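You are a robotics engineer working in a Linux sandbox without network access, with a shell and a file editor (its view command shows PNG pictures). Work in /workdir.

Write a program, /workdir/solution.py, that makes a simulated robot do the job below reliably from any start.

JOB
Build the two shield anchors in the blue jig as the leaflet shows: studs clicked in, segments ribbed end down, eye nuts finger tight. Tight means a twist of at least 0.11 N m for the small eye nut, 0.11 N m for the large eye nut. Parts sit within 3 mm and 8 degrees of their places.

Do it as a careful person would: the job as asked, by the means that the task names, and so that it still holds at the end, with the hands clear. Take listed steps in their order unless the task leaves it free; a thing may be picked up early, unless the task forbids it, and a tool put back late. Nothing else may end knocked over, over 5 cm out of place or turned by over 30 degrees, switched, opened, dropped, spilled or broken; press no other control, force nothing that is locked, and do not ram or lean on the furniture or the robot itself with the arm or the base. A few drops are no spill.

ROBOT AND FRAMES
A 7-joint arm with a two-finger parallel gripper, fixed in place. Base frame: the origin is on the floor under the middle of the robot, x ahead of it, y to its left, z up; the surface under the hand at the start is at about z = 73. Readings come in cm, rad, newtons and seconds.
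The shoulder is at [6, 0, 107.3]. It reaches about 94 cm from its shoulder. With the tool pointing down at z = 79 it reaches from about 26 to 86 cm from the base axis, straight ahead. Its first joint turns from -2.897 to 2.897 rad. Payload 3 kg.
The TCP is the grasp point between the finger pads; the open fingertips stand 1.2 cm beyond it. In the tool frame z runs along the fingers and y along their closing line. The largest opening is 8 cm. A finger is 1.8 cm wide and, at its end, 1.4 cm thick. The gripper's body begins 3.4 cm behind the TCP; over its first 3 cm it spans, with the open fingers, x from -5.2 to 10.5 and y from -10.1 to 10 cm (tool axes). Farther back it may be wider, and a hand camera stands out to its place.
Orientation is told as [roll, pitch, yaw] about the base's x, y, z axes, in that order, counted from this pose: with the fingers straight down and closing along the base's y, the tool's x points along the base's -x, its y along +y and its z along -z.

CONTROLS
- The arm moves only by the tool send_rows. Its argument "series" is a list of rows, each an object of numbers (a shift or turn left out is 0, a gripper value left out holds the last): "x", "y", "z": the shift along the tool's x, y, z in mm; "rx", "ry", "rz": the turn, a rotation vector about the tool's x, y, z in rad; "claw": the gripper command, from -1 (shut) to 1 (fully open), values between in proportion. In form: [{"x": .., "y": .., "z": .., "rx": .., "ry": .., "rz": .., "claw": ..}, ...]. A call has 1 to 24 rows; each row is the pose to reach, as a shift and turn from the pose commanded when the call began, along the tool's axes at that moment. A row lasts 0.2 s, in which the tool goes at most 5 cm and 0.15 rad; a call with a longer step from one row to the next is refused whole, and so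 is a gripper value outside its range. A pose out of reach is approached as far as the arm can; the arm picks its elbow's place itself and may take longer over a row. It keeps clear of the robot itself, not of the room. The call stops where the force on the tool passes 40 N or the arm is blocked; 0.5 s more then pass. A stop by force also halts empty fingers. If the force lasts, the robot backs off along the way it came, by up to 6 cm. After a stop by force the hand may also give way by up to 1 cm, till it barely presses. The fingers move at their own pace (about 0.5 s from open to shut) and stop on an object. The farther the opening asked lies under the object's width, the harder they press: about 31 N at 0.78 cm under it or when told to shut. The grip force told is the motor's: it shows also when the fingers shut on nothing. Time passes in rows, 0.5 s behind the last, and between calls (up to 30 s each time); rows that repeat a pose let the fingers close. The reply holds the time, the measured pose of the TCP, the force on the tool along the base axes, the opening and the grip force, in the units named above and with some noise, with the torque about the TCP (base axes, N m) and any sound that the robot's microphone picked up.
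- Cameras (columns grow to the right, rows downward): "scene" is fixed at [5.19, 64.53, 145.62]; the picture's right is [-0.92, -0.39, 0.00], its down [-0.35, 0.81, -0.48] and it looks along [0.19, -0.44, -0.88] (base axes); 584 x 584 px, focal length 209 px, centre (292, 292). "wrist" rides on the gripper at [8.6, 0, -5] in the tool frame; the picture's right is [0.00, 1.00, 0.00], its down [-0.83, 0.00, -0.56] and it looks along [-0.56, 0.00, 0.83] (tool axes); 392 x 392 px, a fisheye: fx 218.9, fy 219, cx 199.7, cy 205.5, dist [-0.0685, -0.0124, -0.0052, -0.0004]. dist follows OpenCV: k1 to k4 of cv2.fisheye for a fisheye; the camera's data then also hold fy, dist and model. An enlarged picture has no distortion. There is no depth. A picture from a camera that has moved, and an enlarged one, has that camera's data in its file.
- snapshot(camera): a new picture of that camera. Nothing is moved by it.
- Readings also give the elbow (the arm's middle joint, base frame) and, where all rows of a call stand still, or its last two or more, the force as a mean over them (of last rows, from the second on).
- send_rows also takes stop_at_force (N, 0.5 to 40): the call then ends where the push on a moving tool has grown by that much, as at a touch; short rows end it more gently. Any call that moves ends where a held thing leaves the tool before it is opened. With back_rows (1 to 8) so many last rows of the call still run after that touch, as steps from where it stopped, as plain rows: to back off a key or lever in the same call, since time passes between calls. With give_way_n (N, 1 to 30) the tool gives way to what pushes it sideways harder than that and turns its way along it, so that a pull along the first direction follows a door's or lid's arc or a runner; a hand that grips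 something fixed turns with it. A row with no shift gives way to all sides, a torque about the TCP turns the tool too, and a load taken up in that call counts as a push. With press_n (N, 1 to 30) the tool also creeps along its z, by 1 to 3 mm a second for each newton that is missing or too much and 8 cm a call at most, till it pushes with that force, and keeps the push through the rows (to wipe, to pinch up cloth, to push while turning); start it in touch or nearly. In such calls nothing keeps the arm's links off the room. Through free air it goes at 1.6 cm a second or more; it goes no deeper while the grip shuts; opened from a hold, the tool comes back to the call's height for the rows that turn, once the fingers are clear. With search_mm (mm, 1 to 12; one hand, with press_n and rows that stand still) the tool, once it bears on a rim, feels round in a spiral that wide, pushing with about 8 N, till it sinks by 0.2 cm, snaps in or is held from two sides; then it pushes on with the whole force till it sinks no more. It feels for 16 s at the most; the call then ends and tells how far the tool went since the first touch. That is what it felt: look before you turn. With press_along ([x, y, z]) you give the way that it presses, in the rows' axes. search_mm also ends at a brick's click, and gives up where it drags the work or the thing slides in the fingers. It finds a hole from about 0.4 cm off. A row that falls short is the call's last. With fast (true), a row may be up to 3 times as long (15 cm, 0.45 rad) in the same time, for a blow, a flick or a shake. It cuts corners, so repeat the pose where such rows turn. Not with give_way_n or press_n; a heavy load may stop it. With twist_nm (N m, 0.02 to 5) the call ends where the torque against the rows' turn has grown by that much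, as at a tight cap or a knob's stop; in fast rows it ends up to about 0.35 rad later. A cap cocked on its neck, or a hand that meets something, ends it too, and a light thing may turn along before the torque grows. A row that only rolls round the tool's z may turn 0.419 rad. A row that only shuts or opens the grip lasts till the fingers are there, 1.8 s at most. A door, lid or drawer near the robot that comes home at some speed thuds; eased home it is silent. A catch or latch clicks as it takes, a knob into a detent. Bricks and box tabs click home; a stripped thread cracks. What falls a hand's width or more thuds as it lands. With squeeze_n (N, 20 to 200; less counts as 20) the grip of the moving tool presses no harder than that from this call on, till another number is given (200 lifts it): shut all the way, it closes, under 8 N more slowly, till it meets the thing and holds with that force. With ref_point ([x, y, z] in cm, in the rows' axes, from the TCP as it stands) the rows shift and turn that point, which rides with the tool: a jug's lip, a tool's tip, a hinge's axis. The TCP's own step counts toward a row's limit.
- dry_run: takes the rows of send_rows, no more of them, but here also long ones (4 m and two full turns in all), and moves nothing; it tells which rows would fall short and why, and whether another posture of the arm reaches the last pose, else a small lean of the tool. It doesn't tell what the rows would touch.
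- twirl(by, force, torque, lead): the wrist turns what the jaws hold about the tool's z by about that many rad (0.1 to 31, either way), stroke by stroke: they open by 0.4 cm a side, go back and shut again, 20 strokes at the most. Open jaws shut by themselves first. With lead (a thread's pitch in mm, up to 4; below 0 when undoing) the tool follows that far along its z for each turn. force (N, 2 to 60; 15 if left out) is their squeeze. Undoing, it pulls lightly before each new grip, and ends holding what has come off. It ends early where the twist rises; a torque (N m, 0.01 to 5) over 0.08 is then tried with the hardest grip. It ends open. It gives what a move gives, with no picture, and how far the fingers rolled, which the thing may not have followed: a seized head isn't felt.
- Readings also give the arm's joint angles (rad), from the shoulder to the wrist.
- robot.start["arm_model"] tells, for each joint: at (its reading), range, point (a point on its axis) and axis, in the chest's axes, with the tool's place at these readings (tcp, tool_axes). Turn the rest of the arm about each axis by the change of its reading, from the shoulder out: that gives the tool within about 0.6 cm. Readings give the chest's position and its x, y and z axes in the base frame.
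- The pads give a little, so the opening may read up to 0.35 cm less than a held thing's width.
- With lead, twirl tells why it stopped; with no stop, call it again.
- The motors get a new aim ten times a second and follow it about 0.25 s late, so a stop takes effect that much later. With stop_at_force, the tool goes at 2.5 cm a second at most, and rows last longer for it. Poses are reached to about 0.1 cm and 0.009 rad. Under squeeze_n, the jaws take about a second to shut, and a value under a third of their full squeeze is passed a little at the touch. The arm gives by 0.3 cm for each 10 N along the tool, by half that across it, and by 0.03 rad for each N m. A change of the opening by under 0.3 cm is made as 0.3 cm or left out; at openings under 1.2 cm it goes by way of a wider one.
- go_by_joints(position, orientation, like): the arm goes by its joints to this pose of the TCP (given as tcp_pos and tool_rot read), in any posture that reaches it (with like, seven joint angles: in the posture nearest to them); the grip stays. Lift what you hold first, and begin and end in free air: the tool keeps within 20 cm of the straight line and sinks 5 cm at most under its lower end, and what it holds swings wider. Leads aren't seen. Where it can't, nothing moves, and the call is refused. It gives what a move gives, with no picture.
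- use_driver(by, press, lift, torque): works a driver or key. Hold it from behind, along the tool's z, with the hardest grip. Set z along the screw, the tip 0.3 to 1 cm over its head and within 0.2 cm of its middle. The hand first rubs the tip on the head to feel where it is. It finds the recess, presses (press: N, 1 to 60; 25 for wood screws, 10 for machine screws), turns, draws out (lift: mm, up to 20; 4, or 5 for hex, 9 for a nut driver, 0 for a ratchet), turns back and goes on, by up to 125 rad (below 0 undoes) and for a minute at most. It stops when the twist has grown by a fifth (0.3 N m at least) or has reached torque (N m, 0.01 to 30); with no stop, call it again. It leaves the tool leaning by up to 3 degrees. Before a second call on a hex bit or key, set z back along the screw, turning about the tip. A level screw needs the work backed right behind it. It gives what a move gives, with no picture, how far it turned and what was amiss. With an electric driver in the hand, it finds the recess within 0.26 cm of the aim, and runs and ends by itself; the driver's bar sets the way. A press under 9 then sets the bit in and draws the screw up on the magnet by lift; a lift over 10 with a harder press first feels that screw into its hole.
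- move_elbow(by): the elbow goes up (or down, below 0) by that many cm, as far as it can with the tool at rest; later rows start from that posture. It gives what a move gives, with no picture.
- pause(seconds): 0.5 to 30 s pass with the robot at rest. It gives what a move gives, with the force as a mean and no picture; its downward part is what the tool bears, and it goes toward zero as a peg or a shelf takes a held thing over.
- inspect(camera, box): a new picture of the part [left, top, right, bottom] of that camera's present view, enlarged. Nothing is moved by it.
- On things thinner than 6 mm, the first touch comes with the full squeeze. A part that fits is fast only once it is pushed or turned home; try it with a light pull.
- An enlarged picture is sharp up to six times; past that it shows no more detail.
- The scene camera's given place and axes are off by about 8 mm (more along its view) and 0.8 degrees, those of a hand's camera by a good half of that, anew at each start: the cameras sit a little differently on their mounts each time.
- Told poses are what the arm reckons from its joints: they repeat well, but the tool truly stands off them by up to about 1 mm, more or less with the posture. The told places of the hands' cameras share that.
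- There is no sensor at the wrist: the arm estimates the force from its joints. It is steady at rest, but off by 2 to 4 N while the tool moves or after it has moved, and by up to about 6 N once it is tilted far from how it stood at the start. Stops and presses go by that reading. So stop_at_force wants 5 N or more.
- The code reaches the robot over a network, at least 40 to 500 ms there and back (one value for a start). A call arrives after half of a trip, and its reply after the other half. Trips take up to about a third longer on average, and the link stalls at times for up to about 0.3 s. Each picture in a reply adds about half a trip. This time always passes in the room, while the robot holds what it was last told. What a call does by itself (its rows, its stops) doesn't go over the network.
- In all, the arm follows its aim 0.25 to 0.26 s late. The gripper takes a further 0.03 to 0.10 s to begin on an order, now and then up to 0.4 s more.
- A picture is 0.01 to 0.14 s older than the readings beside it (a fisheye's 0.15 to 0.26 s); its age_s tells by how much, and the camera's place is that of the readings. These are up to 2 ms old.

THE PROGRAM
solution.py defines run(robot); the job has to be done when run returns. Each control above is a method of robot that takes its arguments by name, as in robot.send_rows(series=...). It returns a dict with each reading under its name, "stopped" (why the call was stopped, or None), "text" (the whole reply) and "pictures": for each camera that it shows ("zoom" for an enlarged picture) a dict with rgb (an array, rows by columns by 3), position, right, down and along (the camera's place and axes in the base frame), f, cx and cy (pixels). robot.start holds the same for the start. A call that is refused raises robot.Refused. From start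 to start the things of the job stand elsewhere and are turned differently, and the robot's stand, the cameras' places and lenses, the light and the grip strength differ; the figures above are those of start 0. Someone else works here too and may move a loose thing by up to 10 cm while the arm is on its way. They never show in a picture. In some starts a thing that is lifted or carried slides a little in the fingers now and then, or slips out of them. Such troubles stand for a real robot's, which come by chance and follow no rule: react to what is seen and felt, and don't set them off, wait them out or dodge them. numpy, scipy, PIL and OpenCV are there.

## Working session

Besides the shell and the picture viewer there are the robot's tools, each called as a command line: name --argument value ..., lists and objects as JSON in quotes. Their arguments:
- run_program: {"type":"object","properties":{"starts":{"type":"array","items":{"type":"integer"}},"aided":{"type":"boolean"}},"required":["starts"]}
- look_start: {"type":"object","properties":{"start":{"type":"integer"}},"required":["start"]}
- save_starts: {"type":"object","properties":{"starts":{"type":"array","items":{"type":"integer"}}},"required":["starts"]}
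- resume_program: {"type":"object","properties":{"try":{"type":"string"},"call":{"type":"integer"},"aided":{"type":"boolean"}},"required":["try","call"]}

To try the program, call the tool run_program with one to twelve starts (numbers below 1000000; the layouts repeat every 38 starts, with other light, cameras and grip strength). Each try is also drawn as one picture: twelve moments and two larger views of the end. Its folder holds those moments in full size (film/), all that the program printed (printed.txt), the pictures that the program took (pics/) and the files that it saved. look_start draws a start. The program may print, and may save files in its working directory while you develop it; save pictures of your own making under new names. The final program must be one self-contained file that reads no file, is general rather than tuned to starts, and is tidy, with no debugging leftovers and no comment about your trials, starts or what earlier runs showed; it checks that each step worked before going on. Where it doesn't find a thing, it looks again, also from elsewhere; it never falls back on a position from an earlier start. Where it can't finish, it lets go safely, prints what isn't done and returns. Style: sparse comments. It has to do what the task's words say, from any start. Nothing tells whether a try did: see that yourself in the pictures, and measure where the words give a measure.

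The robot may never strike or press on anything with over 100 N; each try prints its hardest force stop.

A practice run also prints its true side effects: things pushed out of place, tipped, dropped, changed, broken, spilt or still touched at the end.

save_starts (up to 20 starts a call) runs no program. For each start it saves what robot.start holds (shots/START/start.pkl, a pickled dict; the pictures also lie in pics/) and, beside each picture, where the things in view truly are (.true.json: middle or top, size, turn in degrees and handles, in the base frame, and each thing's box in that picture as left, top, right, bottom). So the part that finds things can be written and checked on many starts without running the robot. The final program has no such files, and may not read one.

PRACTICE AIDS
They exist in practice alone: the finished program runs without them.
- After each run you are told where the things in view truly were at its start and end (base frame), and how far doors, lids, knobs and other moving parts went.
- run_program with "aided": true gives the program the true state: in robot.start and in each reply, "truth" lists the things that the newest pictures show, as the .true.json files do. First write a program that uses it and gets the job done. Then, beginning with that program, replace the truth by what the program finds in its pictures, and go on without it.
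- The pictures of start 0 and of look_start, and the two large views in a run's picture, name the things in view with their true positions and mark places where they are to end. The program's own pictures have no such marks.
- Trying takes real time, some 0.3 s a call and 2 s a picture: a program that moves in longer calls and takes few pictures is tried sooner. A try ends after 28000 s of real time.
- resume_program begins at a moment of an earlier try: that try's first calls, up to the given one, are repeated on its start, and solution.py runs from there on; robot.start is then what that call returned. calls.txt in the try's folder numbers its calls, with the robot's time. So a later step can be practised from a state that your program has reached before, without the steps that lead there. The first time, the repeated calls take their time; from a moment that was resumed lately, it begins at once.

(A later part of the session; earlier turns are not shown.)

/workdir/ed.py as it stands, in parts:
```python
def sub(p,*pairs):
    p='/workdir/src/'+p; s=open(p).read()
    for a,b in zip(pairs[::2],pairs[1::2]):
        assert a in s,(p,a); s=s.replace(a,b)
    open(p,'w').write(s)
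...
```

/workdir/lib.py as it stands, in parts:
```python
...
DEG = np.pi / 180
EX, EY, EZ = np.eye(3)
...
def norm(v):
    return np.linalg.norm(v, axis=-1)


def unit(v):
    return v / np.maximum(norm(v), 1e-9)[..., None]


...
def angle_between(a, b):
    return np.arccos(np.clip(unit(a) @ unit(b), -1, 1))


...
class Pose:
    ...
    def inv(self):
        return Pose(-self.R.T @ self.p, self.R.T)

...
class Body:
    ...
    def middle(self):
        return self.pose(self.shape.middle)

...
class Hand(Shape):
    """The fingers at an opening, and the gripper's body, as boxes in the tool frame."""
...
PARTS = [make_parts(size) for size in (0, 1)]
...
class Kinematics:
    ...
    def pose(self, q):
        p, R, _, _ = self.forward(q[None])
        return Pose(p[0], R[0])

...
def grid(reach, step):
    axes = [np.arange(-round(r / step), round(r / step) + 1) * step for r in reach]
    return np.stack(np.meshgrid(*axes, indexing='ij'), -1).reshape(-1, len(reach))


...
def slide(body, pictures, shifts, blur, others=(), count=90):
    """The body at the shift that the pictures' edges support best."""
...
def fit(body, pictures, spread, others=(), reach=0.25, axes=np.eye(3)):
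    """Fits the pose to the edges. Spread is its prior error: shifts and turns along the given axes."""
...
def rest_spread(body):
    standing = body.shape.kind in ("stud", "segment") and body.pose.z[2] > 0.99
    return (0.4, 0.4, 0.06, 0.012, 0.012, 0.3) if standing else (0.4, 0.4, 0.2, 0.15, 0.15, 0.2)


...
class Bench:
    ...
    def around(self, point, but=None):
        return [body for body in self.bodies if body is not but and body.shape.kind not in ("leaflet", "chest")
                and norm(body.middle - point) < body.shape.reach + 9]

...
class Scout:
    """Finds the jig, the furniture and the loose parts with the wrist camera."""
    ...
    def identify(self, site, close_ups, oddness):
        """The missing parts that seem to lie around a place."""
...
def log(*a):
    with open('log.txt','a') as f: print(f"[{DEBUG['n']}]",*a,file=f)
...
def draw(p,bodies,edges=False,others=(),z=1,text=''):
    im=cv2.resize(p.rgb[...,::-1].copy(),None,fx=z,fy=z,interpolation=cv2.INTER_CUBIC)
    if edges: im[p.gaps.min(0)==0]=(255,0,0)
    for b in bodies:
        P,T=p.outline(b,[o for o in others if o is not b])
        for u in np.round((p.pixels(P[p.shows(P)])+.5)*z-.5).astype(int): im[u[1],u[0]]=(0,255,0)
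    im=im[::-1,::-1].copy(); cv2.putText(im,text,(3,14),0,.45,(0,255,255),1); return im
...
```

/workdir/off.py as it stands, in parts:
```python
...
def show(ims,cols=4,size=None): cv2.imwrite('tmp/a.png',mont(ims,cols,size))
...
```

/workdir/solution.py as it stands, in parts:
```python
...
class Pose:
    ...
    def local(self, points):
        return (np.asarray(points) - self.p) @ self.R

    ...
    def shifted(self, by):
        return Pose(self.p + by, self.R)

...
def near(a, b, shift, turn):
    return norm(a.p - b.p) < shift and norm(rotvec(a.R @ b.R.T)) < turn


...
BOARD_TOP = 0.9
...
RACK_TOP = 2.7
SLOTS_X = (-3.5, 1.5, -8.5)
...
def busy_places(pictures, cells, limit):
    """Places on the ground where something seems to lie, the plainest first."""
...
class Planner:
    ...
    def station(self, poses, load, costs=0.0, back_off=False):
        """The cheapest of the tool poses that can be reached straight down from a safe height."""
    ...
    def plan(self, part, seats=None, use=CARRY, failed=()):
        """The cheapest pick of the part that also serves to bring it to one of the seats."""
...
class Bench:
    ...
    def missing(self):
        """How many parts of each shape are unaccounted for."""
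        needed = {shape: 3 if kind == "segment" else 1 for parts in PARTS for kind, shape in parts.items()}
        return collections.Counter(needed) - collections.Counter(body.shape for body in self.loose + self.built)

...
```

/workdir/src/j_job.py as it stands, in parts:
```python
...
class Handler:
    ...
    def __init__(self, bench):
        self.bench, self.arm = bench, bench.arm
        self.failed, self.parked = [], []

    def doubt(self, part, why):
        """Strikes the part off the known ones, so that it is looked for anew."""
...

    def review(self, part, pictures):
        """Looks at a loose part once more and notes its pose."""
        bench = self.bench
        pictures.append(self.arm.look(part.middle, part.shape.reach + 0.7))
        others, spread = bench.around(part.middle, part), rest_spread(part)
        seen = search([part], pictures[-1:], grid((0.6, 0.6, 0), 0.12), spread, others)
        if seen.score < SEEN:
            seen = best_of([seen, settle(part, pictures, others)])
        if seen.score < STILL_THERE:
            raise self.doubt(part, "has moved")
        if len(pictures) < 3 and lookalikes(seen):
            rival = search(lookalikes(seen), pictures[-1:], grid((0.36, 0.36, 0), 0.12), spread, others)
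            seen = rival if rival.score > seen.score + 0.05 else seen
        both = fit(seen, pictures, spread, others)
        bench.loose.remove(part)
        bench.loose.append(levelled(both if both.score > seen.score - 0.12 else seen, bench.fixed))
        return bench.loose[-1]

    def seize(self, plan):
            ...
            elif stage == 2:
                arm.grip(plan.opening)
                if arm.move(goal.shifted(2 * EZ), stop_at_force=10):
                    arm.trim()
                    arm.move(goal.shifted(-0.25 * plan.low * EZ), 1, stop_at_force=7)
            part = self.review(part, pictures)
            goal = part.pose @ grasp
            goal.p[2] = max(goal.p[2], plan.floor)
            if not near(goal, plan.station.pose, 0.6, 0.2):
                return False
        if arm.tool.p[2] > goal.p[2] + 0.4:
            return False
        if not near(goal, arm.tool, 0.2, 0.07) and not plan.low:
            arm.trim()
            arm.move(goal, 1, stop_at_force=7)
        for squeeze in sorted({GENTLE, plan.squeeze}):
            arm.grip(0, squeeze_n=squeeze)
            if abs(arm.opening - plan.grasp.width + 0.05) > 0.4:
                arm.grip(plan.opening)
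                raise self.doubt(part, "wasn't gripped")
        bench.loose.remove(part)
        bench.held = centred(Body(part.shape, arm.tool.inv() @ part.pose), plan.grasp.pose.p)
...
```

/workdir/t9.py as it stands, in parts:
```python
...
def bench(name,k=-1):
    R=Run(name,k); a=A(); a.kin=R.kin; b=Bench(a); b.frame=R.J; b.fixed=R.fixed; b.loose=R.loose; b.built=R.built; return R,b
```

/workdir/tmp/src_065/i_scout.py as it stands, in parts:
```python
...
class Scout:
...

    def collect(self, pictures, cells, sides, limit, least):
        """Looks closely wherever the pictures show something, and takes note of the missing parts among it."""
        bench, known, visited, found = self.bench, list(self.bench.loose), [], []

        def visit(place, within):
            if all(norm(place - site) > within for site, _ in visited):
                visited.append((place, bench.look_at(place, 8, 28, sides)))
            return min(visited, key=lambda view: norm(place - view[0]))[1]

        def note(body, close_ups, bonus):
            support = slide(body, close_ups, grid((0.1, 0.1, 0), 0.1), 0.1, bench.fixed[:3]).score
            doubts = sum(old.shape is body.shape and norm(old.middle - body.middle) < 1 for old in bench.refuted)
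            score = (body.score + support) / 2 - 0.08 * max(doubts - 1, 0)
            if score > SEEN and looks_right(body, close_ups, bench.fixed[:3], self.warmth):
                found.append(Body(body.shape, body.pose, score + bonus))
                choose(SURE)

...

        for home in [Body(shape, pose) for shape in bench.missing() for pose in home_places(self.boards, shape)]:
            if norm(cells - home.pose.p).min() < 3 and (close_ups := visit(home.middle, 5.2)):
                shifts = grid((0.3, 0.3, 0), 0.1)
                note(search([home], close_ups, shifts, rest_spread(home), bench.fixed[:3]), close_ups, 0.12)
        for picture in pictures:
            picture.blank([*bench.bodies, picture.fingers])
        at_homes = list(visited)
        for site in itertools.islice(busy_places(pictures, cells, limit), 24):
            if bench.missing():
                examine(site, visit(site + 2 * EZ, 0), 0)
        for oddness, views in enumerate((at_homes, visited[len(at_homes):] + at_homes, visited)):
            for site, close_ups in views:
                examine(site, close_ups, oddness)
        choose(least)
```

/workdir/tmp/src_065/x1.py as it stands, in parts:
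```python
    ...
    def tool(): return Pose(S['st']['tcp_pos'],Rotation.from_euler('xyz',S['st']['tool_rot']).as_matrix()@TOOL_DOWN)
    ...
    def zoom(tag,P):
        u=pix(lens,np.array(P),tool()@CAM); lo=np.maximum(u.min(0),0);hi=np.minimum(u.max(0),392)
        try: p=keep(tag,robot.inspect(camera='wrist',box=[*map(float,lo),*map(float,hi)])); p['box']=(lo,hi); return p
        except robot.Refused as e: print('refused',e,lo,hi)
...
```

View /workdir/tmp/m.png

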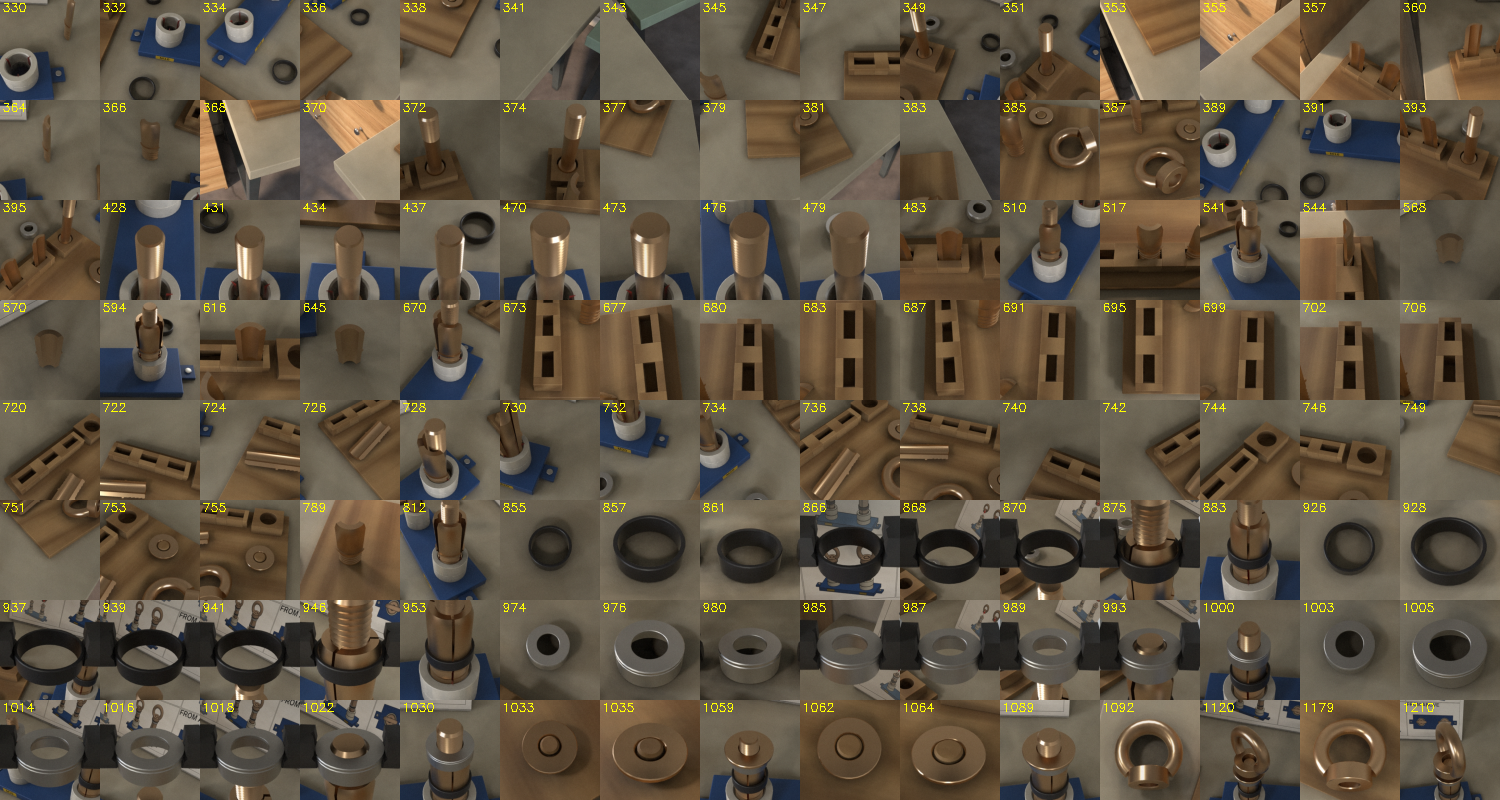

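```bash
cd /workdir && sed -i '/^from scipy.optimize import least_squares$/d' src/a_geom.py && ./mk.sh && cat src/z_survey.txt && cat src/z_survey.txt >> solution.py; cat src/f_find.py | sed -n 95,240p; cat src/d_vision.py
```

```text
def _stop(self): raise Stuck('survey only')
Builder.make_room=_stop
Builder.undone=lambda s:['-']
        for turn in spins(count):
            yield resting(shape, turn.R @ rot(tilt * DEG * EX) @ rot(roll * DEG * EZ))


def lay_downs(shape):
    """Sets of poses in which a part can be let go, the handiest first. A ferrule is turned over by way of its edge."""
    ways = {"stud": [[0 * EY], [92.5 * EY, -92.5 * EY]], "segment": [[0 * EY], [-90 * EY, 88 * EY]],
            "ferrule": [[0 * EY], [94 * EY, -94 * EY], [180 * EY]], "eye nut": [[106 * EX, -106 * EX], [0 * EX]],
            "band": [[0 * EY], [30 * EY], [50 * EY]]}
    sets = [[resting(shape, turn.R @ rot(tilt * DEG)) for tilt in tilts for turn in spins(12)]
            for tilts in ways.get(shape.kind, [[0 * EY]])]
    if shape.kind == "ferrule":
        sets[1:2] = [[pose.shifted(gap * EZ) for pose in sets[1]] for gap in (0.3, 1.2)]
    return sets


def ground(fixed, points):
    """The points moved onto the table, or onto the plate or rack that is there."""
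    cells = np.c_[points[:, :2], np.full(len(points), fixed[0].pose.p[2])]
    heights = np.zeros(len(cells))
    for body, height in itertools.product(fixed[:3], (BOARD_TOP, PLATE_TOP, PEG_SHOULDER, RACK_TOP)):
        heights[body.distance(cells + (height - 0.25) * EZ) < 0] = height
    return cells + heights[:, None] * EZ


def levelled(body, fixed, play=0.3):
    """A body that is nearly level, and nearly on the ground, is taken to be quite so."""
    pose = body.pose
    for up in (pose.z, -pose.z, *[pose.R[:, 0]] * (body.shape.kind == "segment")):
        if up[2] > np.cos(6 * DEG):
            pose = pose.turned(turn_onto(up, EZ), body.middle)
    points = pose(body.shape.points)
    gap = np.min(points[:, 2] - ground(fixed, points)[:, 2])
    lift = -gap if abs(gap) < play else max(fixed[0].pose.p[2] - points[:, 2].min(), 0)
    return Body(body.shape, pose.shifted(lift * EZ), body.score)


def centred(held, gripped):
    """A body in the tool frame as the fingers square it up when they close on its point gripped."""
    pose = held.pose
    if held.shape.kind in ROUND:
        pose = pose @ Pose(R=rot(np.arctan2(-pose.R[1, 0], pose.R[1, 1]) * EZ))
    if held.shape.kind != "eye nut" or abs(pose.R[1, 0]) < 0.7:
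        across = pose.R[:, np.abs(pose.R[1]).argmax()]
        pose = pose.turned(turn_onto(across, across * EY), pose(gripped))
    return Body(held.shape, pose.shifted(-pose(gripped) * EY))


def rest_variants(body):
    """The body, and the ways in which it may be propped up on an edge."""
    if body.shape.kind in ("stud", "segment"):
        if body.pose.z[2] > 0.9:
            return [body.turned(a * DEG * EZ) for a in ((0, -12, 12) if body.shape.kind == "segment" else (0,))]
        across = unit(np.cross(body.pose.z, EZ))
        return [Body(body.shape, body.pose.shifted(abs(tilt) / 25 * EZ)).turned((tilt * across + yaw * EZ) * DEG)
                for tilt in (0, -9, 9, -18, 18) for yaw in (0, -4, 4, -8, 8)]
    tilt = (14 if body.shape.kind == "eye nut" else 22) * DEG
    return [body] + [body.turned(tilt * heading(a)) for a in np.arange(8) * np.pi / 4]


def lookalikes(body):
    """The body turned in the ways that leave much the same outline."""
    if body.shape.kind == "eye nut":
        eye = body.pose(3.56 * body.shape.unit * EZ)
        return [body.turned(a * DEG * body.pose.R[:, 1], eye) for a in range(-45, 46, 10)]
    if body.shape.kind == "ferrule":
        return [body.turned(np.pi * body.pose.R[:, 0])]
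    if body.shape.kind == "segment":
        return [body.turned(np.pi * axis) for axis in body.pose.R.T[:1 if body.pose.z[2] > 0.9 else 3]]
    return []


def rest_spread(body):
    standing = body.shape.kind in ("stud", "segment") and body.pose.z[2] > 0.99
    return (0.4, 0.4, 0.06, 0.012, 0.012, 0.3) if standing else (0.4, 0.4, 0.2, 0.15, 0.15, 0.2)


def busy_places(pictures, cells, limit):
    """Places on the ground where something seems to lie, the plainest first."""
    logs = np.ma.array([np.ma.log(picture.clutter(cells + EZ) + 0.02) for picture in pictures])
    busy = np.ma.exp(logs.mean(0)).filled(0)
    left = busy.copy()
    while left.max() > limit:
        peak = cells[np.unravel_index(left.argmax(), left.shape)]
        centre = cells[(norm(cells - peak) < 5.5) & (left > limit)].mean(0)
        centre = centre if norm(centre - peak) < 3 else peak
        left[norm(cells - centre) < 4.5] = 0
        yield centre


def sightings(shape, oddness, pictures, cells, count):
    """Rough poses on the ground cells at which the pictures suggest the part."""
    poses = list(rests(shape, oddness))
    votes, seen = np.zeros((len(poses), len(cells))), np.full((len(poses), len(cells)), 20.0)
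    for picture in pictures:
        shown = np.flatnonzero(picture.shows(cells, -10))
        if len(shown):
            centre = cells[shown].mean(0)
            for k, pose in enumerate(poses):
                points, tangents = thin(*shape.edges(pose.local(picture.pose.p - centre)), 50)
                more = picture.votes(pose(points) + centre, tangents @ pose.R.T, cells[shown] - centre, 0.2)
                votes[k, shown] += more[0]
                seen[k, shown] += more[1]
    scores = votes / seen
    for _ in range(count * bool(poses)):
        k, cell = np.unravel_index(scores.argmax(), scores.shape)
        yield Body(shape, poses[k].shifted(cells[cell]), scores[k, cell])
        alike = [norm(rotvec(pose.R @ poses[k].R.T)) < 1.6 for pose in poses]
        scores[np.ix_(alike, norm(cells - cells[cell]) < 2)] = 0


def settle(guess, pictures, others):
    """The best fit near a rough pose, or near one that looks like it."""
    def refine(body):
        spread = rest_spread(body)
        body = search(rest_variants(body), pictures, grid((0.45, 0.45, 3 * spread[2]), 0.15), spread, others, keep=2)
        return best_of([body, fit(body, pictures, spread, others)])

    found = refine(guess)
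    rivals = [slide(rival, pictures, grid((0.3, 0.3, 0.3), 0.15), 0.1, others)
              for rival in lookalikes(found) if 0.3 < found.score < 0.75]
    rivals = map(refine, sorted(rivals, key=lambda rival: -rival.score)[:2])
    return max([found, *rivals], key=lambda body: body.score + 0.03 * (body is found))


def looks_right(body, pictures, others, table_warmth):
    colours = [colour for colour in (picture.colour(body, others) for picture in pictures) if colour]
    brightness, warmth = np.mean(colours or [(0, 0)], 0) - (0, table_warmth)
    return {"bronze": warmth > 0.1, "black": brightness < -0.3 and -0.7 < warmth < 0.3,
            "steel": brightness > -0.45 and -0.7 < warmth < 0.3}[body.shape.finish]


def overlap(part, other):
    """Whether a part claims the room of another body."""
    if norm(part.middle - other.middle) > part.shape.reach + other.shape.reach:
        return False
    if other.shape.kind not in PARTS[0]:
        return np.mean(other.distance(part.points + 0.2 * EZ) < -0.1) > 0.05
    return norm(part.middle - other.middle) < 1 or max(np.mean(part.distance(other.points) < 0.05),
                                                       np.mean(other.distance(part.points) < 0.05)) > 0.1


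# ---------------------------------------------------------------- pictures and model fitting

class Picture:
    BINS = 8
    OUTSIDE = 255

    def __init__(self, data, mount=Pose(), fingers=None):
        axes = np.array([data["right"], data["down"], data["along"]]).T
        self.told = Pose(data["position"], rot(rotvec(axes)))
        self.pose = self.told @ mount
        self.f, self.centre = data["f"], np.array([data["cx"], data["cy"]]) - 0.5
        self.fisheye = data["dist"] if data.get("model") == "fisheye" else None
        self.rgb = np.asarray(data["rgb"])
        self.size = np.array(self.rgb.shape[1::-1])
        self.fingers = fingers

    def pixels(self, points, pose=None):
        v = (pose or self.pose).local(points)
        if self.fisheye is None:
            return v[..., :2] / np.maximum(v[..., 2:], 0.1) * self.f + self.centre
        off = np.minimum(np.arctan2(norm(v[..., :2]), v[..., 2]), 1.4)
        off = off * np.polyval([*self.fisheye[::-1], 1], off * off)
        return unit(v[..., :2]) * off[..., None] * self.f + self.centre

    def shows(self, points, border=4):
        pixels = self.pixels(points)
        return np.all((pixels > border) & (pixels < self.size - 1 - border), -1)

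    def scale(self, point):
        return self.f / max(self.pose.local(point)[2], 1)

    @property
    @functools.lru_cache(24)
    def tones(self):
        """Log brightness and two log colour ratios."""
        smooth = cv2.GaussianBlur(self.rgb.astype('f4'), (0, 0), 0.8)
        tones = np.log(smooth + 25) @ np.float32([[0.3, 0.5, 0.2], [2, -2, 0], [0, 1.5, -1.5]]).T
        tones[..., 1:] = cv2.GaussianBlur(tones[..., 1:], (0, 0), 0.9)
        return tones

    @property
    @functools.lru_cache(1)
    def gradient(self):
        gx, gy = (cv2.Sobel(self.tones, -1, *order, scale=1 / 8) for order in ((1, 0), (0, 1)))
        a, b = np.sum(gx * gx - gy * gy, -1), 2 * np.sum(gx * gy, -1)
        return np.sqrt(np.hypot(a, b)), np.arctan2(b, a) / 2

    def grain(self):
        return max(float(np.percentile(self.gradient[0], 35)), 0.0025)

    def gaps(self):
        """For each edge direction, the distance to the nearest such edge in quarter pixels."""
        strength, angle = self.gradient
        strength = np.maximum(strength - 0.5 * cv2.GaussianBlur(strength, (0, 0), 3), 0) / self.grain
        dx, dy = (np.int16(30 * strength * f(angle)) for f in (np.cos, np.sin))
        edge = cv2.Canny(dx, dy, 45, 110, L2gradient=True) > 0
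        gaps = np.full((self.BINS, *edge.shape), self.OUTSIDE, np.uint8)
        for k in range(self.BINS):
            alike = edge & (np.cos(2 * (angle - k * np.pi / self.BINS)) > np.cos(42 * DEG))
            gap = cv2.distanceTransform(np.uint8(~alike), cv2.DIST_L2, 3)
            gaps[k, 2:-2, 2:-2] = 4 * np.minimum(gap, 63)[2:-2, 2:-2]
        return gaps

    def blank(self, bodies):
        """Keeps the edges of these bodies out of the votes. Base plates count as ground."""
        mask = np.zeros(self.rgb.shape[:2], np.uint8)
        for body in bodies:
            for solid in body.shape.solids[body.shape.kind in ("board", "jig"):]:
                points = body.pose(solid.surface(max(0.5, body.shape.reach / 10)))
                points = points[self.pose.local(points)[:, 2] > 2]
                if len(points):
                    cv2.fillConvexPoly(mask, cv2.convexHull(np.int32(self.pixels(points))), 1)
        self.gaps[:, cv2.dilate(mask, np.ones((5, 5))) > 0] = self.OUTSIDE

    def clutter(self, points):
        """How strongly edges of differing directions meet at each point; masked where it isn't seen."""
        pixels, shown = self.pixels(points), self.shows(points, 6)
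        scale = self.scale(points[shown].mean(0)) if shown.any() else 1
        strength, angle = self.gradient
        weight = np.clip(strength / self.grain / 3 - 1, 0, 2) * (self.gaps[0] != self.OUTSIDE)
        total, cos, sin = (cv2.GaussianBlur(weight * x, (0, 0), scale)
                           for x in (1, np.cos(2 * angle), np.sin(2 * angle)))
        return np.ma.array(self.sample(total - np.hypot(cos, sin), pixels) * scale / 2,
                           mask=~shown | (self.sample(self.gaps[0], pixels) == self.OUTSIDE))

    def colour(self, body, others=()):
        """The body's brightness against the whole picture, and its warmth."""
        points = body.points[::len(body.shape.points) // 150 + 1]
        points = points[self.shows(points) & self.clear(points, [body, *others])]
        if not len(points):
            return None
        tones = np.median(self.sample(self.tones, self.pixels(points)[None])[0], axis=0)
        return tones[0] - np.median(self.tones[::8, ::8, 0]), tones[1] + tones[2]

    def sample(self, image, pixels):
        return cv2.remap(image, np.float32(pixels), None, cv2.INTER_LINEAR, borderMode=cv2.BORDER_REPLICATE)

    def normals(self, points, tangents):
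        along = unit(self.pixels(points + 0.01 * tangents) - self.pixels(points))
        return along[:, ::-1] * (1, -1)

    def clear(self, points, others):
        seen = np.ones(len(points), bool)
        for other in others:
            seen &= ~other.hides(points, self.pose.p, -0.06)
        if self.fingers:
            seen &= ~self.fingers.hides(points, self.pose.p, 0.04)
        return seen

    def outline(self, body, others=()):
        points, tangents = body.shape.edges(body.pose.local(self.pose.p))
        points, tangents = body.pose(points), tangents @ body.pose.R.T
        seen = self.clear(points, others)
        return points[seen], tangents[seen]

    def match(self, points, tangents, reach):
        """Pixels to the nearest good edge across each tangent, its quality, and pixels per cm of shift."""
        pixels, normals = self.pixels(points), self.normals(points, tangents)
        reach = max(2.0, reach * self.scale(points.mean(0)))
        steps = np.arange(-np.ceil(2 * reach) - 2, np.ceil(2 * reach) + 2.1, 0.5)
        line = pixels[:, None] + normals[:, None] * steps[:, None]
        along = normals[:, None, ::-1] * (1, -1)
        profile = sum(self.sample(self.tones, line + k * along) for k in (-3, -1.5, 0, 1.5, 3)) / 5
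        slope = norm(profile[:, 2:] - profile[:, :-2])
        left, mid, right, steps = slope[:, :-2], slope[:, 1:-1], slope[:, 2:], steps[2:-2]
        quality = ((mid > left) & (mid >= right)) * mid ** 2 / (mid ** 2 + (2.5 * self.grain) ** 2)
        best = np.argmax(quality * mid ** 0.3 * np.exp(-0.5 * (steps / reach) ** 2), 1)
        at = np.arange(len(best)), best
        offsets = steps[best] + np.clip(0.25 * (right - left)[at] / ((2 * mid - left - right)[at] + 1e-9), -1, 1)
        gain = np.stack([np.sum((self.pixels(points + 0.01 * e) - pixels) * normals, 1) for e in np.eye(3)], 1)
        return offsets, quality[at], gain * 100

    def votes(self, points, tangents, shifts, blur):
        """Edge support for the points at each shift, and how many of them lie in the picture."""
        normals = self.normals(points, tangents)
        bins = np.round(np.arctan2(normals[:, 1], normals[:, 0]) * self.BINS / np.pi).astype('i4') % self.BINS
        x, y, z = np.float32(self.pose.local(points)).T[:, None] + np.float32(shifts @ self.pose.R).T[..., None]
        zoom = np.float32(self.f) / np.maximum(z, 1)
        width, height = map(int, self.size)
        cols = np.clip(x * zoom + np.float32(self.centre[0] + 0.5), 0, width - 1).astype('i4')
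        rows = np.clip(y * zoom + np.float32(self.centre[1] + 0.5), 0, height - 1).astype('i4')
        gaps = self.gaps.take((bins * height + rows) * width + cols)
        sigma = 4 * max(1.0, blur * self.scale(points.mean(0)))
        worth = np.exp(-0.5 * (np.arange(256, dtype='f4') / np.float32(sigma)) ** 2)
        worth[self.OUTSIDE] = 0
        return worth.take(gaps).sum(1), np.sum(gaps != self.OUTSIDE, 1)


def grid(reach, step):
    axes = [np.arange(-round(r / step), round(r / step) + 1) * step for r in reach]
    return np.stack(np.meshgrid(*axes, indexing='ij'), -1).reshape(-1, len(reach))


def thin(points, tangents, count):
    keep = np.linspace(0, len(points) - 1, min(count, len(points))).astype(int)
    return points[keep], tangents[keep]


def slide(body, pictures, shifts, blur, others=(), count=90):
    """The body at the shift that the pictures' edges support best."""
    votes, seen = np.zeros(len(shifts)), np.full(len(shifts), 0.15 * count)
    for picture in pictures:
        points, tangents = picture.outline(body, others)
        near = picture.shows(points, -norm(shifts).max() * picture.scale(body.middle))
        if near.sum() > 8:
            more = picture.votes(*thin(points[near], tangents[near], count), shifts, blur)
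            votes, seen = votes + more[0], seen + more[1]
    best = np.argmax(votes / seen)
    return Body(body.shape, body.pose.shifted(shifts[best]), (votes / seen)[best])


def edge_rows(picture, points, tangents, reach):
    """Robustly weighted least-squares terms of the edges in one picture, and their agreement."""
    offsets, quality, gain = picture.match(points, tangents, reach)
    scale = picture.scale(points.mean(0))
    sigma = max(0.7, 0.5 * reach * scale)
    weight = np.sqrt(quality / (1 + (offsets / sigma) ** 2) * min(1, 50 / len(points))) / sigma
    agreement = quality * np.exp(-0.5 * (offsets / max(0.9, 0.02 * scale)) ** 2)
    return gain * weight[:, None], offsets * weight, agreement


def fit(body, pictures, spread, others=(), reach=0.25, axes=np.eye(3)):
    """Fits the pose to the edges. Spread is its prior error: shifts and turns along the given axes."""
    prior, pose = body.pose, body.pose
    frame = np.kron(np.eye(2), axes.T) / np.array(spread)[:, None]
    slack = np.zeros((len(pictures), 3))
    stiffness = np.repeat([25.0] * (len(pictures) - 1) + [100.0], 3)
    for k, part in enumerate((1, 1, 0.6, 0.6, 0.35, 0.2, 0.1, 0.1)):
        if k % 3 == 0:
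            outlines = [picture.outline(Body(body.shape, pose), others) for picture in pictures]
            outlines = [(pose.local(points), tangents @ pose.R) for points, tangents in outlines]
        middle = pose(body.shape.middle)
        rows = [np.c_[frame, np.zeros((6, slack.size))], np.c_[np.zeros((slack.size, 6)), np.diag(stiffness)]]
        goals = [frame @ np.r_[body.middle - middle, rotvec(prior.R @ pose.R.T)], -stiffness * slack.ravel()]
        agreement = [np.zeros(10)]
        for n, (picture, (points, tangents)) in enumerate(zip(pictures, outlines)):
            points, tangents = pose(points) + slack[n], tangents @ pose.R.T
            inside = picture.shows(points)
            if inside.sum() > 8:
                gain, offsets, agree = edge_rows(picture, points[inside], tangents[inside], max(reach * part, 0.03))
                rows.append(np.c_[gain, np.cross(points[inside] - middle, gain), np.kron(np.eye(len(slack))[n], gain)])
                goals.append(offsets)
                agreement.append(agree)
        A, b = np.concatenate(rows), np.concatenate(goals)
        step = np.linalg.solve(A.T @ A, A.T @ b)
        pose = pose.turned(rot(step[3:6]), middle).shifted(step[:3])
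        slack += step[6:].reshape(-1, 3)
    if body.shape.kind in ROUND:
        pose.R = turn_onto(prior.z, pose.z) @ prior.R
    return Body(body.shape, pose, np.concatenate(agreement).mean())


def best_of(bodies):
    return max(bodies, key=lambda body: body.score)


def calibrate(jig, jig_pictures, finger_pictures):
    """The wrist camera's true pose on its told one, and the jig, from views of the jig and the fingers."""
    targets = [(p, jig, 1.6) for p in jig_pictures]
    targets += [(p, Body(finger_edges(opening), p.fingers.pose), 1.2) for p, opening in finger_pictures]
    mount, pose, slack = Pose(), jig.pose, np.zeros((len(targets), 3))
    for picture, _ in finger_pictures:
        picture.fingers = None

    def placed(body):
        return Body(JIG, pose) if body is jig else body

    def adjust(terms):
        nonlocal mount, pose, slack
        spread = np.array([1.0] * 3 + [0.015] * 3 + [5, 5, 0.3, 0.002, 0.002, 0.1])
        stiffness = np.repeat([16.0 if body is jig else 60.0 for _, body, _ in targets], 3)
        rows = [np.diag(np.r_[1 / spread, stiffness])]
        error = np.r_[mount.p, rotvec(mount.R), pose.p - jig.pose.p, rotvec(pose.R @ jig.pose.R.T)]
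        trust = 1 / np.sqrt(1 + np.repeat(norm(slack), 3) ** 2 * (stiffness / 3) ** 2)
        rows[0][12:] *= trust[:, None]
        goals = [-np.r_[error / spread, stiffness * trust * slack.ravel()]]
        for n, ((picture, body, _), (points, gain, offsets)) in enumerate(zip(targets, terms)):
            turned = gain @ picture.pose.R
            of_jig = np.c_[gain, np.cross(points - pose.p, gain)] * (body is jig)
            rows.append(np.c_[-turned, -np.cross(picture.pose.local(points), turned), of_jig,
                              np.kron(np.eye(len(slack))[n], gain)])
            goals.append(offsets)
        A, b = np.concatenate(rows), np.concatenate(goals)
        step = np.linalg.solve(A.T @ A, A.T @ b)
        mount = mount @ Pose(step[:3], rot(step[3:6]))
        pose = pose.turned(rot(step[9:12])).shifted(step[6:9])
        slack = slack + step[12:].reshape(-1, 3)
        for picture, _, _ in targets:
            picture.pose = picture.told @ mount

    for wide in (1, 0.5, 0.2):
        for n, (picture, body, far) in enumerate(targets):
            step = wide * far / 12
            shifts = grid((wide * far, wide * far, wide * far / 3), step) * (1, 1, 4)
            shifts = shifts @ turn_onto(EZ, body.pose.p - picture.pose.p).T
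            slack[n] = slide(placed(body), [picture], shifts, step).pose.p - placed(body).pose.p
        for reach in (0.2, 0.15, 0.1, 0.06, 0.04, 0.03):
            terms, scores = [], []
            for n, (picture, body, _) in enumerate(targets):
                points, tangents = body.shape.edges(placed(body).pose.local(picture.pose.p))
                points, tangents = placed(body).pose(points) + slack[n], tangents @ placed(body).pose.R.T
                inside = picture.shows(points)
                gain, offsets, agreement = edge_rows(picture, points[inside], tangents[inside], reach)
                terms.append((points[inside], gain, offsets))
                scores.append(agreement.mean())
            adjust(terms)
    return mount, Body(JIG, pose, np.median(scores) * (np.median(norm(slack)) < 0.15))


def search(guesses, pictures, shifts, spread, others=(), axes=np.eye(3), keep=3):
    """Slides each guess over the shifts, and fits the most promising ones."""
    step = np.sort(norm(shifts - shifts[0]))[1]
    found = sorted((slide(guess, pictures, shifts, 0.6 * step, others) for guess in guesses), key=lambda b: -b.score)
    return best_of(fit(body, pictures, spread, others, 1.2 * step, axes) for body in found[:keep])
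```

run_program --starts '[255]' --aided true

```text
start 255: the program ran to its end; ended at 286 s after 202 calls; force stops 0; side effects: none; picture: runs/069_start255/film.png
truly, at the start (base frame, cm): small shield segment middle [26.9, 69.4, 77.6], turned -45.0 degrees; small shield segment middle [30.5, 65.8, 77.6], turned -45.0 degrees; small shield segment middle [34.0, 62.3, 77.6], turned -45.0 degrees; small spring band middle [49.4, 56.1, 73.5], turned 99.0 degrees; small shield ferrule middle [41.8, 64.4, 73.6], turned -62.0 degrees; small shield washer middle [32.2, 52.7, 74.8], turned -45.0 degrees; large shield segment middle [66.1, 35.9, 77.3], turned 38.0 degrees; large shield segment middle [66.7, 15.4, 78.2], turned 43.0 degrees; large shield segment middle [73.0, 15.2, 78.2], turned -61.0 degrees; large spring band middle [36.6, 39.9, 73.5], turned 148.0 degrees; large shield ferrule middle [46.3, 28.9, 73.6], turned -155.0 degrees; large shield washer middle [68.6, 6.5, 74.8], turned -61.0 degrees; small cone stud middle [38.2, 58.0, 79.3], turned -45.0 degrees; small eye nut middle [17.2, 45.1, 74.2], turned -119.0 degrees; large cone stud middle [75.8, 10.0, 80.1], turned -61.0 degrees; large eye nut middle [60.0, 9.7, 75.4], turned 143.0 degrees
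truly, at the end (base frame, cm): small shield segment middle [26.9, 69.4, 77.6], turned -45.0 degrees; small shield segment middle [30.5, 65.8, 77.6], turned -45.0 degrees; small shield segment middle [34.0, 62.3, 77.6], turned -45.0 degrees; small spring band middle [49.4, 56.1, 73.5], turned 99.0 degrees; small shield ferrule middle [41.8, 64.4, 73.6], turned -62.0 degrees; small shield washer middle [32.2, 52.7, 74.8], turned -45.0 degrees; large shield segment middle [66.1, 35.9, 77.3], turned 38.0 degrees; large shield segment middle [66.7, 15.4, 78.2], turned 43.0 degrees; large shield segment middle [73.0, 15.2, 78.2], turned -61.0 degrees; large spring band middle [36.6, 39.9, 73.5], turned 148.0 degrees; large shield ferrule middle [46.3, 28.9, 73.6], turned -155.0 degrees; large shield washer middle [68.6, 6.5, 74.8], turned -61.0 degrees; small cone stud middle [38.2, 58.0, 79.3], turned -45.0 degrees; small eye nut middle [17.2, 45.1, 74.2], turned -119.0 degrees; large cone stud middle [75.8, 10.0, 80.1], turned -61.0 degrees; large eye nut middle [60.0, 9.7, 75.4], turned 143.0 degrees
Stopped: survey only.
Not done: -
real 261 cpu 136 MB 316
```

```bash
cd /workdir && r=$(ls -d runs/*start255 | tail -1); echo $r; cut -c1-300 $r/log.txt | grep -v "^ \|Traceback"; grep "large segment" $r/cands.txt | cut -c1-150; sed -n 78,97p src/f_find.py; grep -n "SEEN" src/f_find.py
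```

```text
runs/069_start255
[200] fixed [('board', [-28.0, -3.9, 0.0], 0.54), ('board', [30.7, -9.0, 0.1], 0.54), ('chest', [-47.1, 1.4, 21.5], 0.66), ('leaflet', [-8.4, 20.3, 0.9], 0.62)]
[200] collect: missing [] cpu 136 settles 227 wrong [] 
<run_path>.Stuck: survey only

[97, 99] large segment 0.68 vote 0.00 [-0.26  0.69] True TRUE 0.11 [72.9 15.2 78.3]
[129, 131] large segment 0.62 vote 0.66 [-0.17  0.35] True TRUE 0.11 [66.2 36.  77.3]
[169, 171] large segment 0.65 vote 0.40 [-0.2   0.39] True TRUE 0.04 [66.1 35.9 77.3]
[185, 187] large segment 0.49 vote 0.41 [-0.07  0.72] True TRUE 0.09 [66.8 15.5 78.2]
[97, 99] large segment 0.51 vote 0.39 [-0.14  0.62] True TRUE 0.06 [66.7 15.4 78.1]
[173, 175] large ferrule 0.48 vote 0.39 [-0.27  0.53] False false large segment 3.01 [73.6 12.5 77.1]
[197, 200] large ferrule 0.54 vote 0.42 [ 0.12 -0.07] True false large segment 27.01 [84.  55.7 73.5]
[197, 200] large ferrule 0.56 vote 0.42 [ 0.12 -0.07] True false large segment 26.24 [83.6 55.2 74. ]


def resting(shape, R):
    return Pose((*-(R @ shape.middle)[:2], -(shape.points @ R[2]).min()), R)


def rests(shape, oddness):
    """The usual (0), overturned (1) or propped up (2) poses of a part on the ground, its middle over the origin."""
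    ways = {"stud": ([], [(0, 0), (92.5, 0)], [(25, 0), (72, 0), (112, 0)]),
            "segment": ([(0, 0)], [(90, 90), (88, -90)],
                        [*itertools.product((25, 66, 114), (90, -90)), (90, -50), (90, -130)]),
            "band": ([(0, 0)], [(90, 0), (30, 0)], [(15, 0), (45, 0), (65, 0)]),
            "ferrule": ([(0, 0)], [(180, 0), (90, 0), (30, 0)], [(55, 0), (75, 0), (120, 0), (150, 0)]),
            "washer": ([(0, 0)], [(20, 0)], [(10, 0), (35, 0), (55, 0)]),
            "eye nut": ([(106, 0)], [(0, 0), (122, 0)], [(70, 0), (90, 0), (106, 22), (106, -22), (20, 0)])}
    for tilt, roll in ways[shape.kind][oddness]:
        count = 36 if shape.height > 7.3 and tilt else 20 if tilt or shape.kind not in ROUND else 1
        for turn in spins(count):
            yield resting(shape, turn.R @ rot(tilt * DEG * EX) @ rot(roll * DEG * EZ))

5:SURE, SEEN, LIKELY, STILL_THERE = 0.68, 0.54, 0.48, 0.4
```

```bash
cd /workdir && export OMP_NUM_THREADS=1 && cat > t29.py <<'E'
from t9 import *
R,b=bench('069_start255',0); S=PARTS[1]['segment']
real=min(b.loose,key=lambda x:norm(x.middle-[66.7,15.4,78.2])); b.loose.remove(real); sc=Scout(b); sc.warmth=R.d['warmth']
run='068_start255'; ns=sorted(int(os.path.basename(f).split('_')[0]) for f in glob.glob(f'runs/{run}/pics/*zoom.json')); ns=[n for n in ns if 80<n<400]
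def P(n):
    p=pic(run,n,R.mount); p.fingers=Body(Hand(8),p.told@R.tm.inv()); p.n=n; return p
def aim(p):
    v=np.r_[(p.size/2-p.centre)/p.f,1]; v=p.pose.R@v; return p.pose.p+unit(v)*28
ims=[];i=0
while i<len(ns)-1:
    a,c=P(ns[i]),P(ns[i+1])
    if norm(aim(a)-aim(c))>2: i+=1; continue
    i+=2; site=aim(a)
    if norm((site-real.middle)[:2])>12: continue
    for odd in range(3):
        for x in sc.identify(site,[a,c],odd):
            sup=slide(x,[a,c],grid((.1,.1,0),.1),.1,b.fixed[:3]).score
            if (x.score+sup)/2>.45 or norm(x.middle-real.middle)<1:
                print(a.n,c.n,site.round(),odd,'%.2f %.2f'%(x.score,sup),x.middle.round(1),round(angle_between(x.pose.z,EZ)/DEG),flush=True)
                ims+=[draw(p,[x],text=f'{p.n} {x.score:.2f} {sup:.2f}') for p in (a,c)]
    x=fit(real,[a,c],rest_spread(real),b.around(site)); print('   real',a.n,site.round(),'%.2f %.2f'%(x.score,slide(x,[a,c],grid((.1,.1,0),.1),.1,b.fixed[:3]).score))
show(ims[:18],6,250)
E
python t29.py
```

```text
   real 109 [76. 10. 80.] 0.00 0.00
113 116 [71. 20. 78.] 0 0.36 0.45 [67.4 15.7 78.2] 0
113 116 [71. 20. 78.] 1 0.37 0.56 [68.6 20.7 77.6] 94
   real 113 [71. 20. 78.] 0.52 0.70
   real 118 [69.  7. 75.] 0.58 0.71
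   real 146 [60.  9. 75.] 0.47 0.61
200 202 [77. 14. 75.] 1 0.39 0.59 [71.9 15.6 77.2] 89
200 202 [77. 14. 75.] 1 0.36 0.56 [72.  15.8 77.2] 85
   real 200 [77. 14. 75.] 0.55 0.75
218 220 [68.  9. 75.] 0 0.48 0.65 [66.7 15.4 78.5] 180
218 220 [68.  9. 75.] 0 0.39 0.47 [66.9 15.3 78.4] 0
   real 218 [68.  9. 75.] 0.52 0.71
   real 281 [76. 10. 80.] 0.00 0.33
285 287 [71. 20. 78.] 0 0.31 0.37 [67.6 15.4 78.2] 0
285 287 [71. 20. 78.] 1 0.38 0.55 [68.9 22.1 76. ] 90
   real 285 [71. 20. 78.] 0.52 0.64
   real 289 [69.  6. 75.] 0.54 0.74
   real 315 [60.  8. 75.] 0.35 0.58
345 347 [69. 27. 75.] 1 0.47 0.68 [68.5 22.7 76.3] 89
   real 345 [69. 27. 75.] 0.36 0.39
385 387 [62. 12. 75.] 0 0.43 0.61 [66.7 15.4 78.2] 0
385 387 [62. 12. 75.] 0 0.28 0.37 [67.  15.1 78.2] 0
   real 385 [62. 12. 75.] 0.46 0.62
```

View /workdir/tmp/a.png

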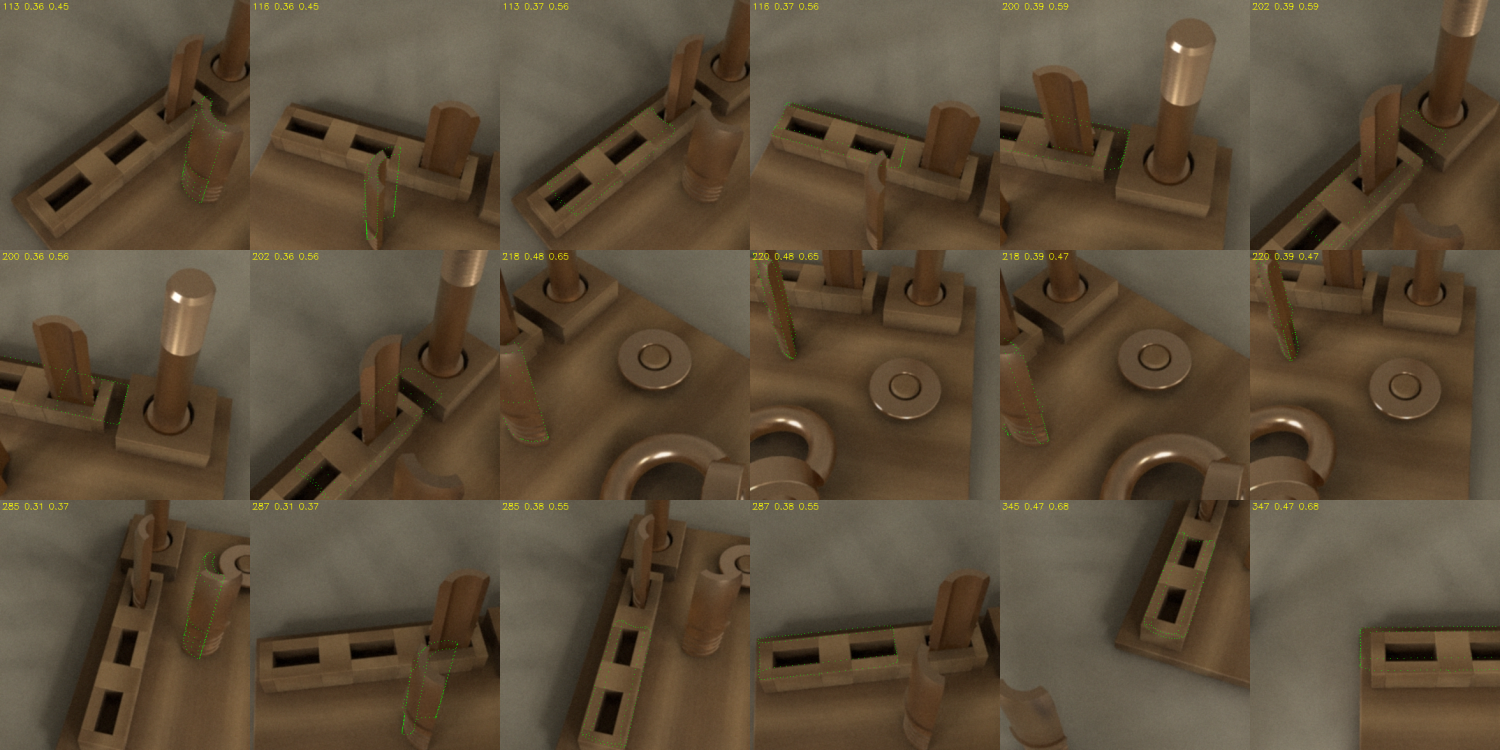

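```bash
cd /workdir && export OMP_NUM_THREADS=1 && python - <<'E'
import glob,re,collections
C=collections.Counter()
for f in sorted(glob.glob('runs/0[3-6]*/log.txt')):
    if int(f.split('/')[1][:3])<38: continue
    n=0
    for l in open(f):
        if 'REPLAN' in l: n+=1
        elif n and ('held w' in l or 'RECOVER' in l):
            C[n,'held' if 'held w' in l else 'lost']+=1
            if n>2: print(f,l[:60].strip(),n)
            n=0
print(sorted(C.items()))
E
sed -n 1,77p src/f_find.py | grep -n -A12 "def home_places"
```

```text
runs/044_start159/log.txt [1645] RECOVER the large band has moved 4
runs/062_start227/log.txt [2423] RECOVER the large segment has moved 5
runs/064_start227/log.txt [318]   held w3.80 0.65 (wide 0.66) [-0.02 -0.   -0.04] [-0. 3
[((1, 'held'), 14), ((1, 'lost'), 9), ((2, 'held'), 8), ((2, 'lost'), 2), ((3, 'held'), 1), ((4, 'lost'), 1), ((5, 'lost'), 1)]
73:def home_places(boards, shape):
74-    """Where a part stands in its holder."""
75-    places = {"stud": [(7.5, 8, BOARD_TOP)], "washer": [(7, 0, PEG_SHOULDER)],
76-              "segment": [(x, 8.1 - shape.middle[0], BOARD_TOP) for x in SLOTS_X]}
77-    return [boards[shape.size].pose @ Pose(p, rot(90 * DEG * EZ)) for p in places.get(shape.kind, [])]
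```

```bash
cd /workdir && export OMP_NUM_THREADS=1 && cp -r src tmp/src_068 && cat > tmp/e.py <<'E'
from ed import *
sub('i_scout.py',
'''            score = (body.score + support) / 2 - 0.08 * max(doubts - 1, 0)
''','''            score = (body.score + support) / 2 - 0.08 * (max(doubts - 1, 0) + self.along_rack(body))
''',
'''        for site in itertools.islice(busy_places(pictures, cells, limit), 24):
            if bench.missing():
''','''        on_wood = [board.pose((x, y, BOARD_TOP)) for board in self.boards for x in (-5, 5) for y in (-5.5, 3)]
        for site in [*itertools.islice(busy_places(pictures, cells, limit), 24), *on_wood]:
            if bench.missing() and norm(cells - site).min() < 3:
''',
'''    def collect(self, pictures, cells, sides, limit, least):
        """Looks closely wherever the pictures show something, and takes note of the missing parts among it."""
''','''    def along_rack(self, body):
        """Whether a rack's edges could pass for this segment."""
        spans = [np.abs(board.pose.local(body.points) - (SLOTS_X[0], 8, RACK_TOP)).max(0) for board in self.boards]
        return body.shape.kind == "segment" and any(np.all(span < (14, 2.5, 3)) for span in spans)

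    def collect(self, pictures, cells, sides, limit, least):
        """Looks closely for missing parts where the pictures show something, and on wood, where bronze is faint."""
''')
sub('j_job.py',
'''        self.failed, self.parked = [], []

    def doubt(''','''        self.failed, self.parked, self.misses = [], [], 0

    def doubt(''',
'''    def review(self, part, pictures):
''','''    def missed(self, part):
        """Counts a vain approach; after three running, the part is doubted."""
        self.misses += 1
        if self.misses % 3 == 0:
            raise self.doubt(part, "isn't where it seemed to be")
        return False

    def review(self, part, pictures):
''',
'''            if not near(goal, plan.station.pose, 0.6, 0.2):
                return False
        if arm.tool.p[2] > goal.p[2] + 0.4:
            return False
''','''            if not near(goal, plan.station.pose, 0.6, 0.2):
                return self.missed(part)
        if arm.tool.p[2] > goal.p[2] + 0.4:
            return self.missed(part)
        self.misses = 0
''')
E
PYTHONPATH=.:$PYTHONPATH python tmp/e.py && ./mk.sh && cat src/[a-w]_*.py > solution.py && awk 'length>120' solution.py | wc -l && python - <<'E'
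from t9 import *
R,b=bench('069_start255',0); S=PARTS[1]['segment']; sc=Scout(b); sc.boards=b.fixed[1:3]
print([sc.along_rack(x) for x in b.loose])
d=sc.boards[1].pose.R[:,0]; x=Body(S,Pose(np.zeros(3),np.c_[EZ,np.cross(d,EZ),d])); x=Body(S,x.pose.shifted(np.array([68.5,22.7,76.3])-x.middle)); print(sc.along_rack(x), 1+sc.along_rack(x))
E
```

```text
0
[False, False, False, False, False, False, False, False, False, False, False, False, False, False, False, False]
True 2
```

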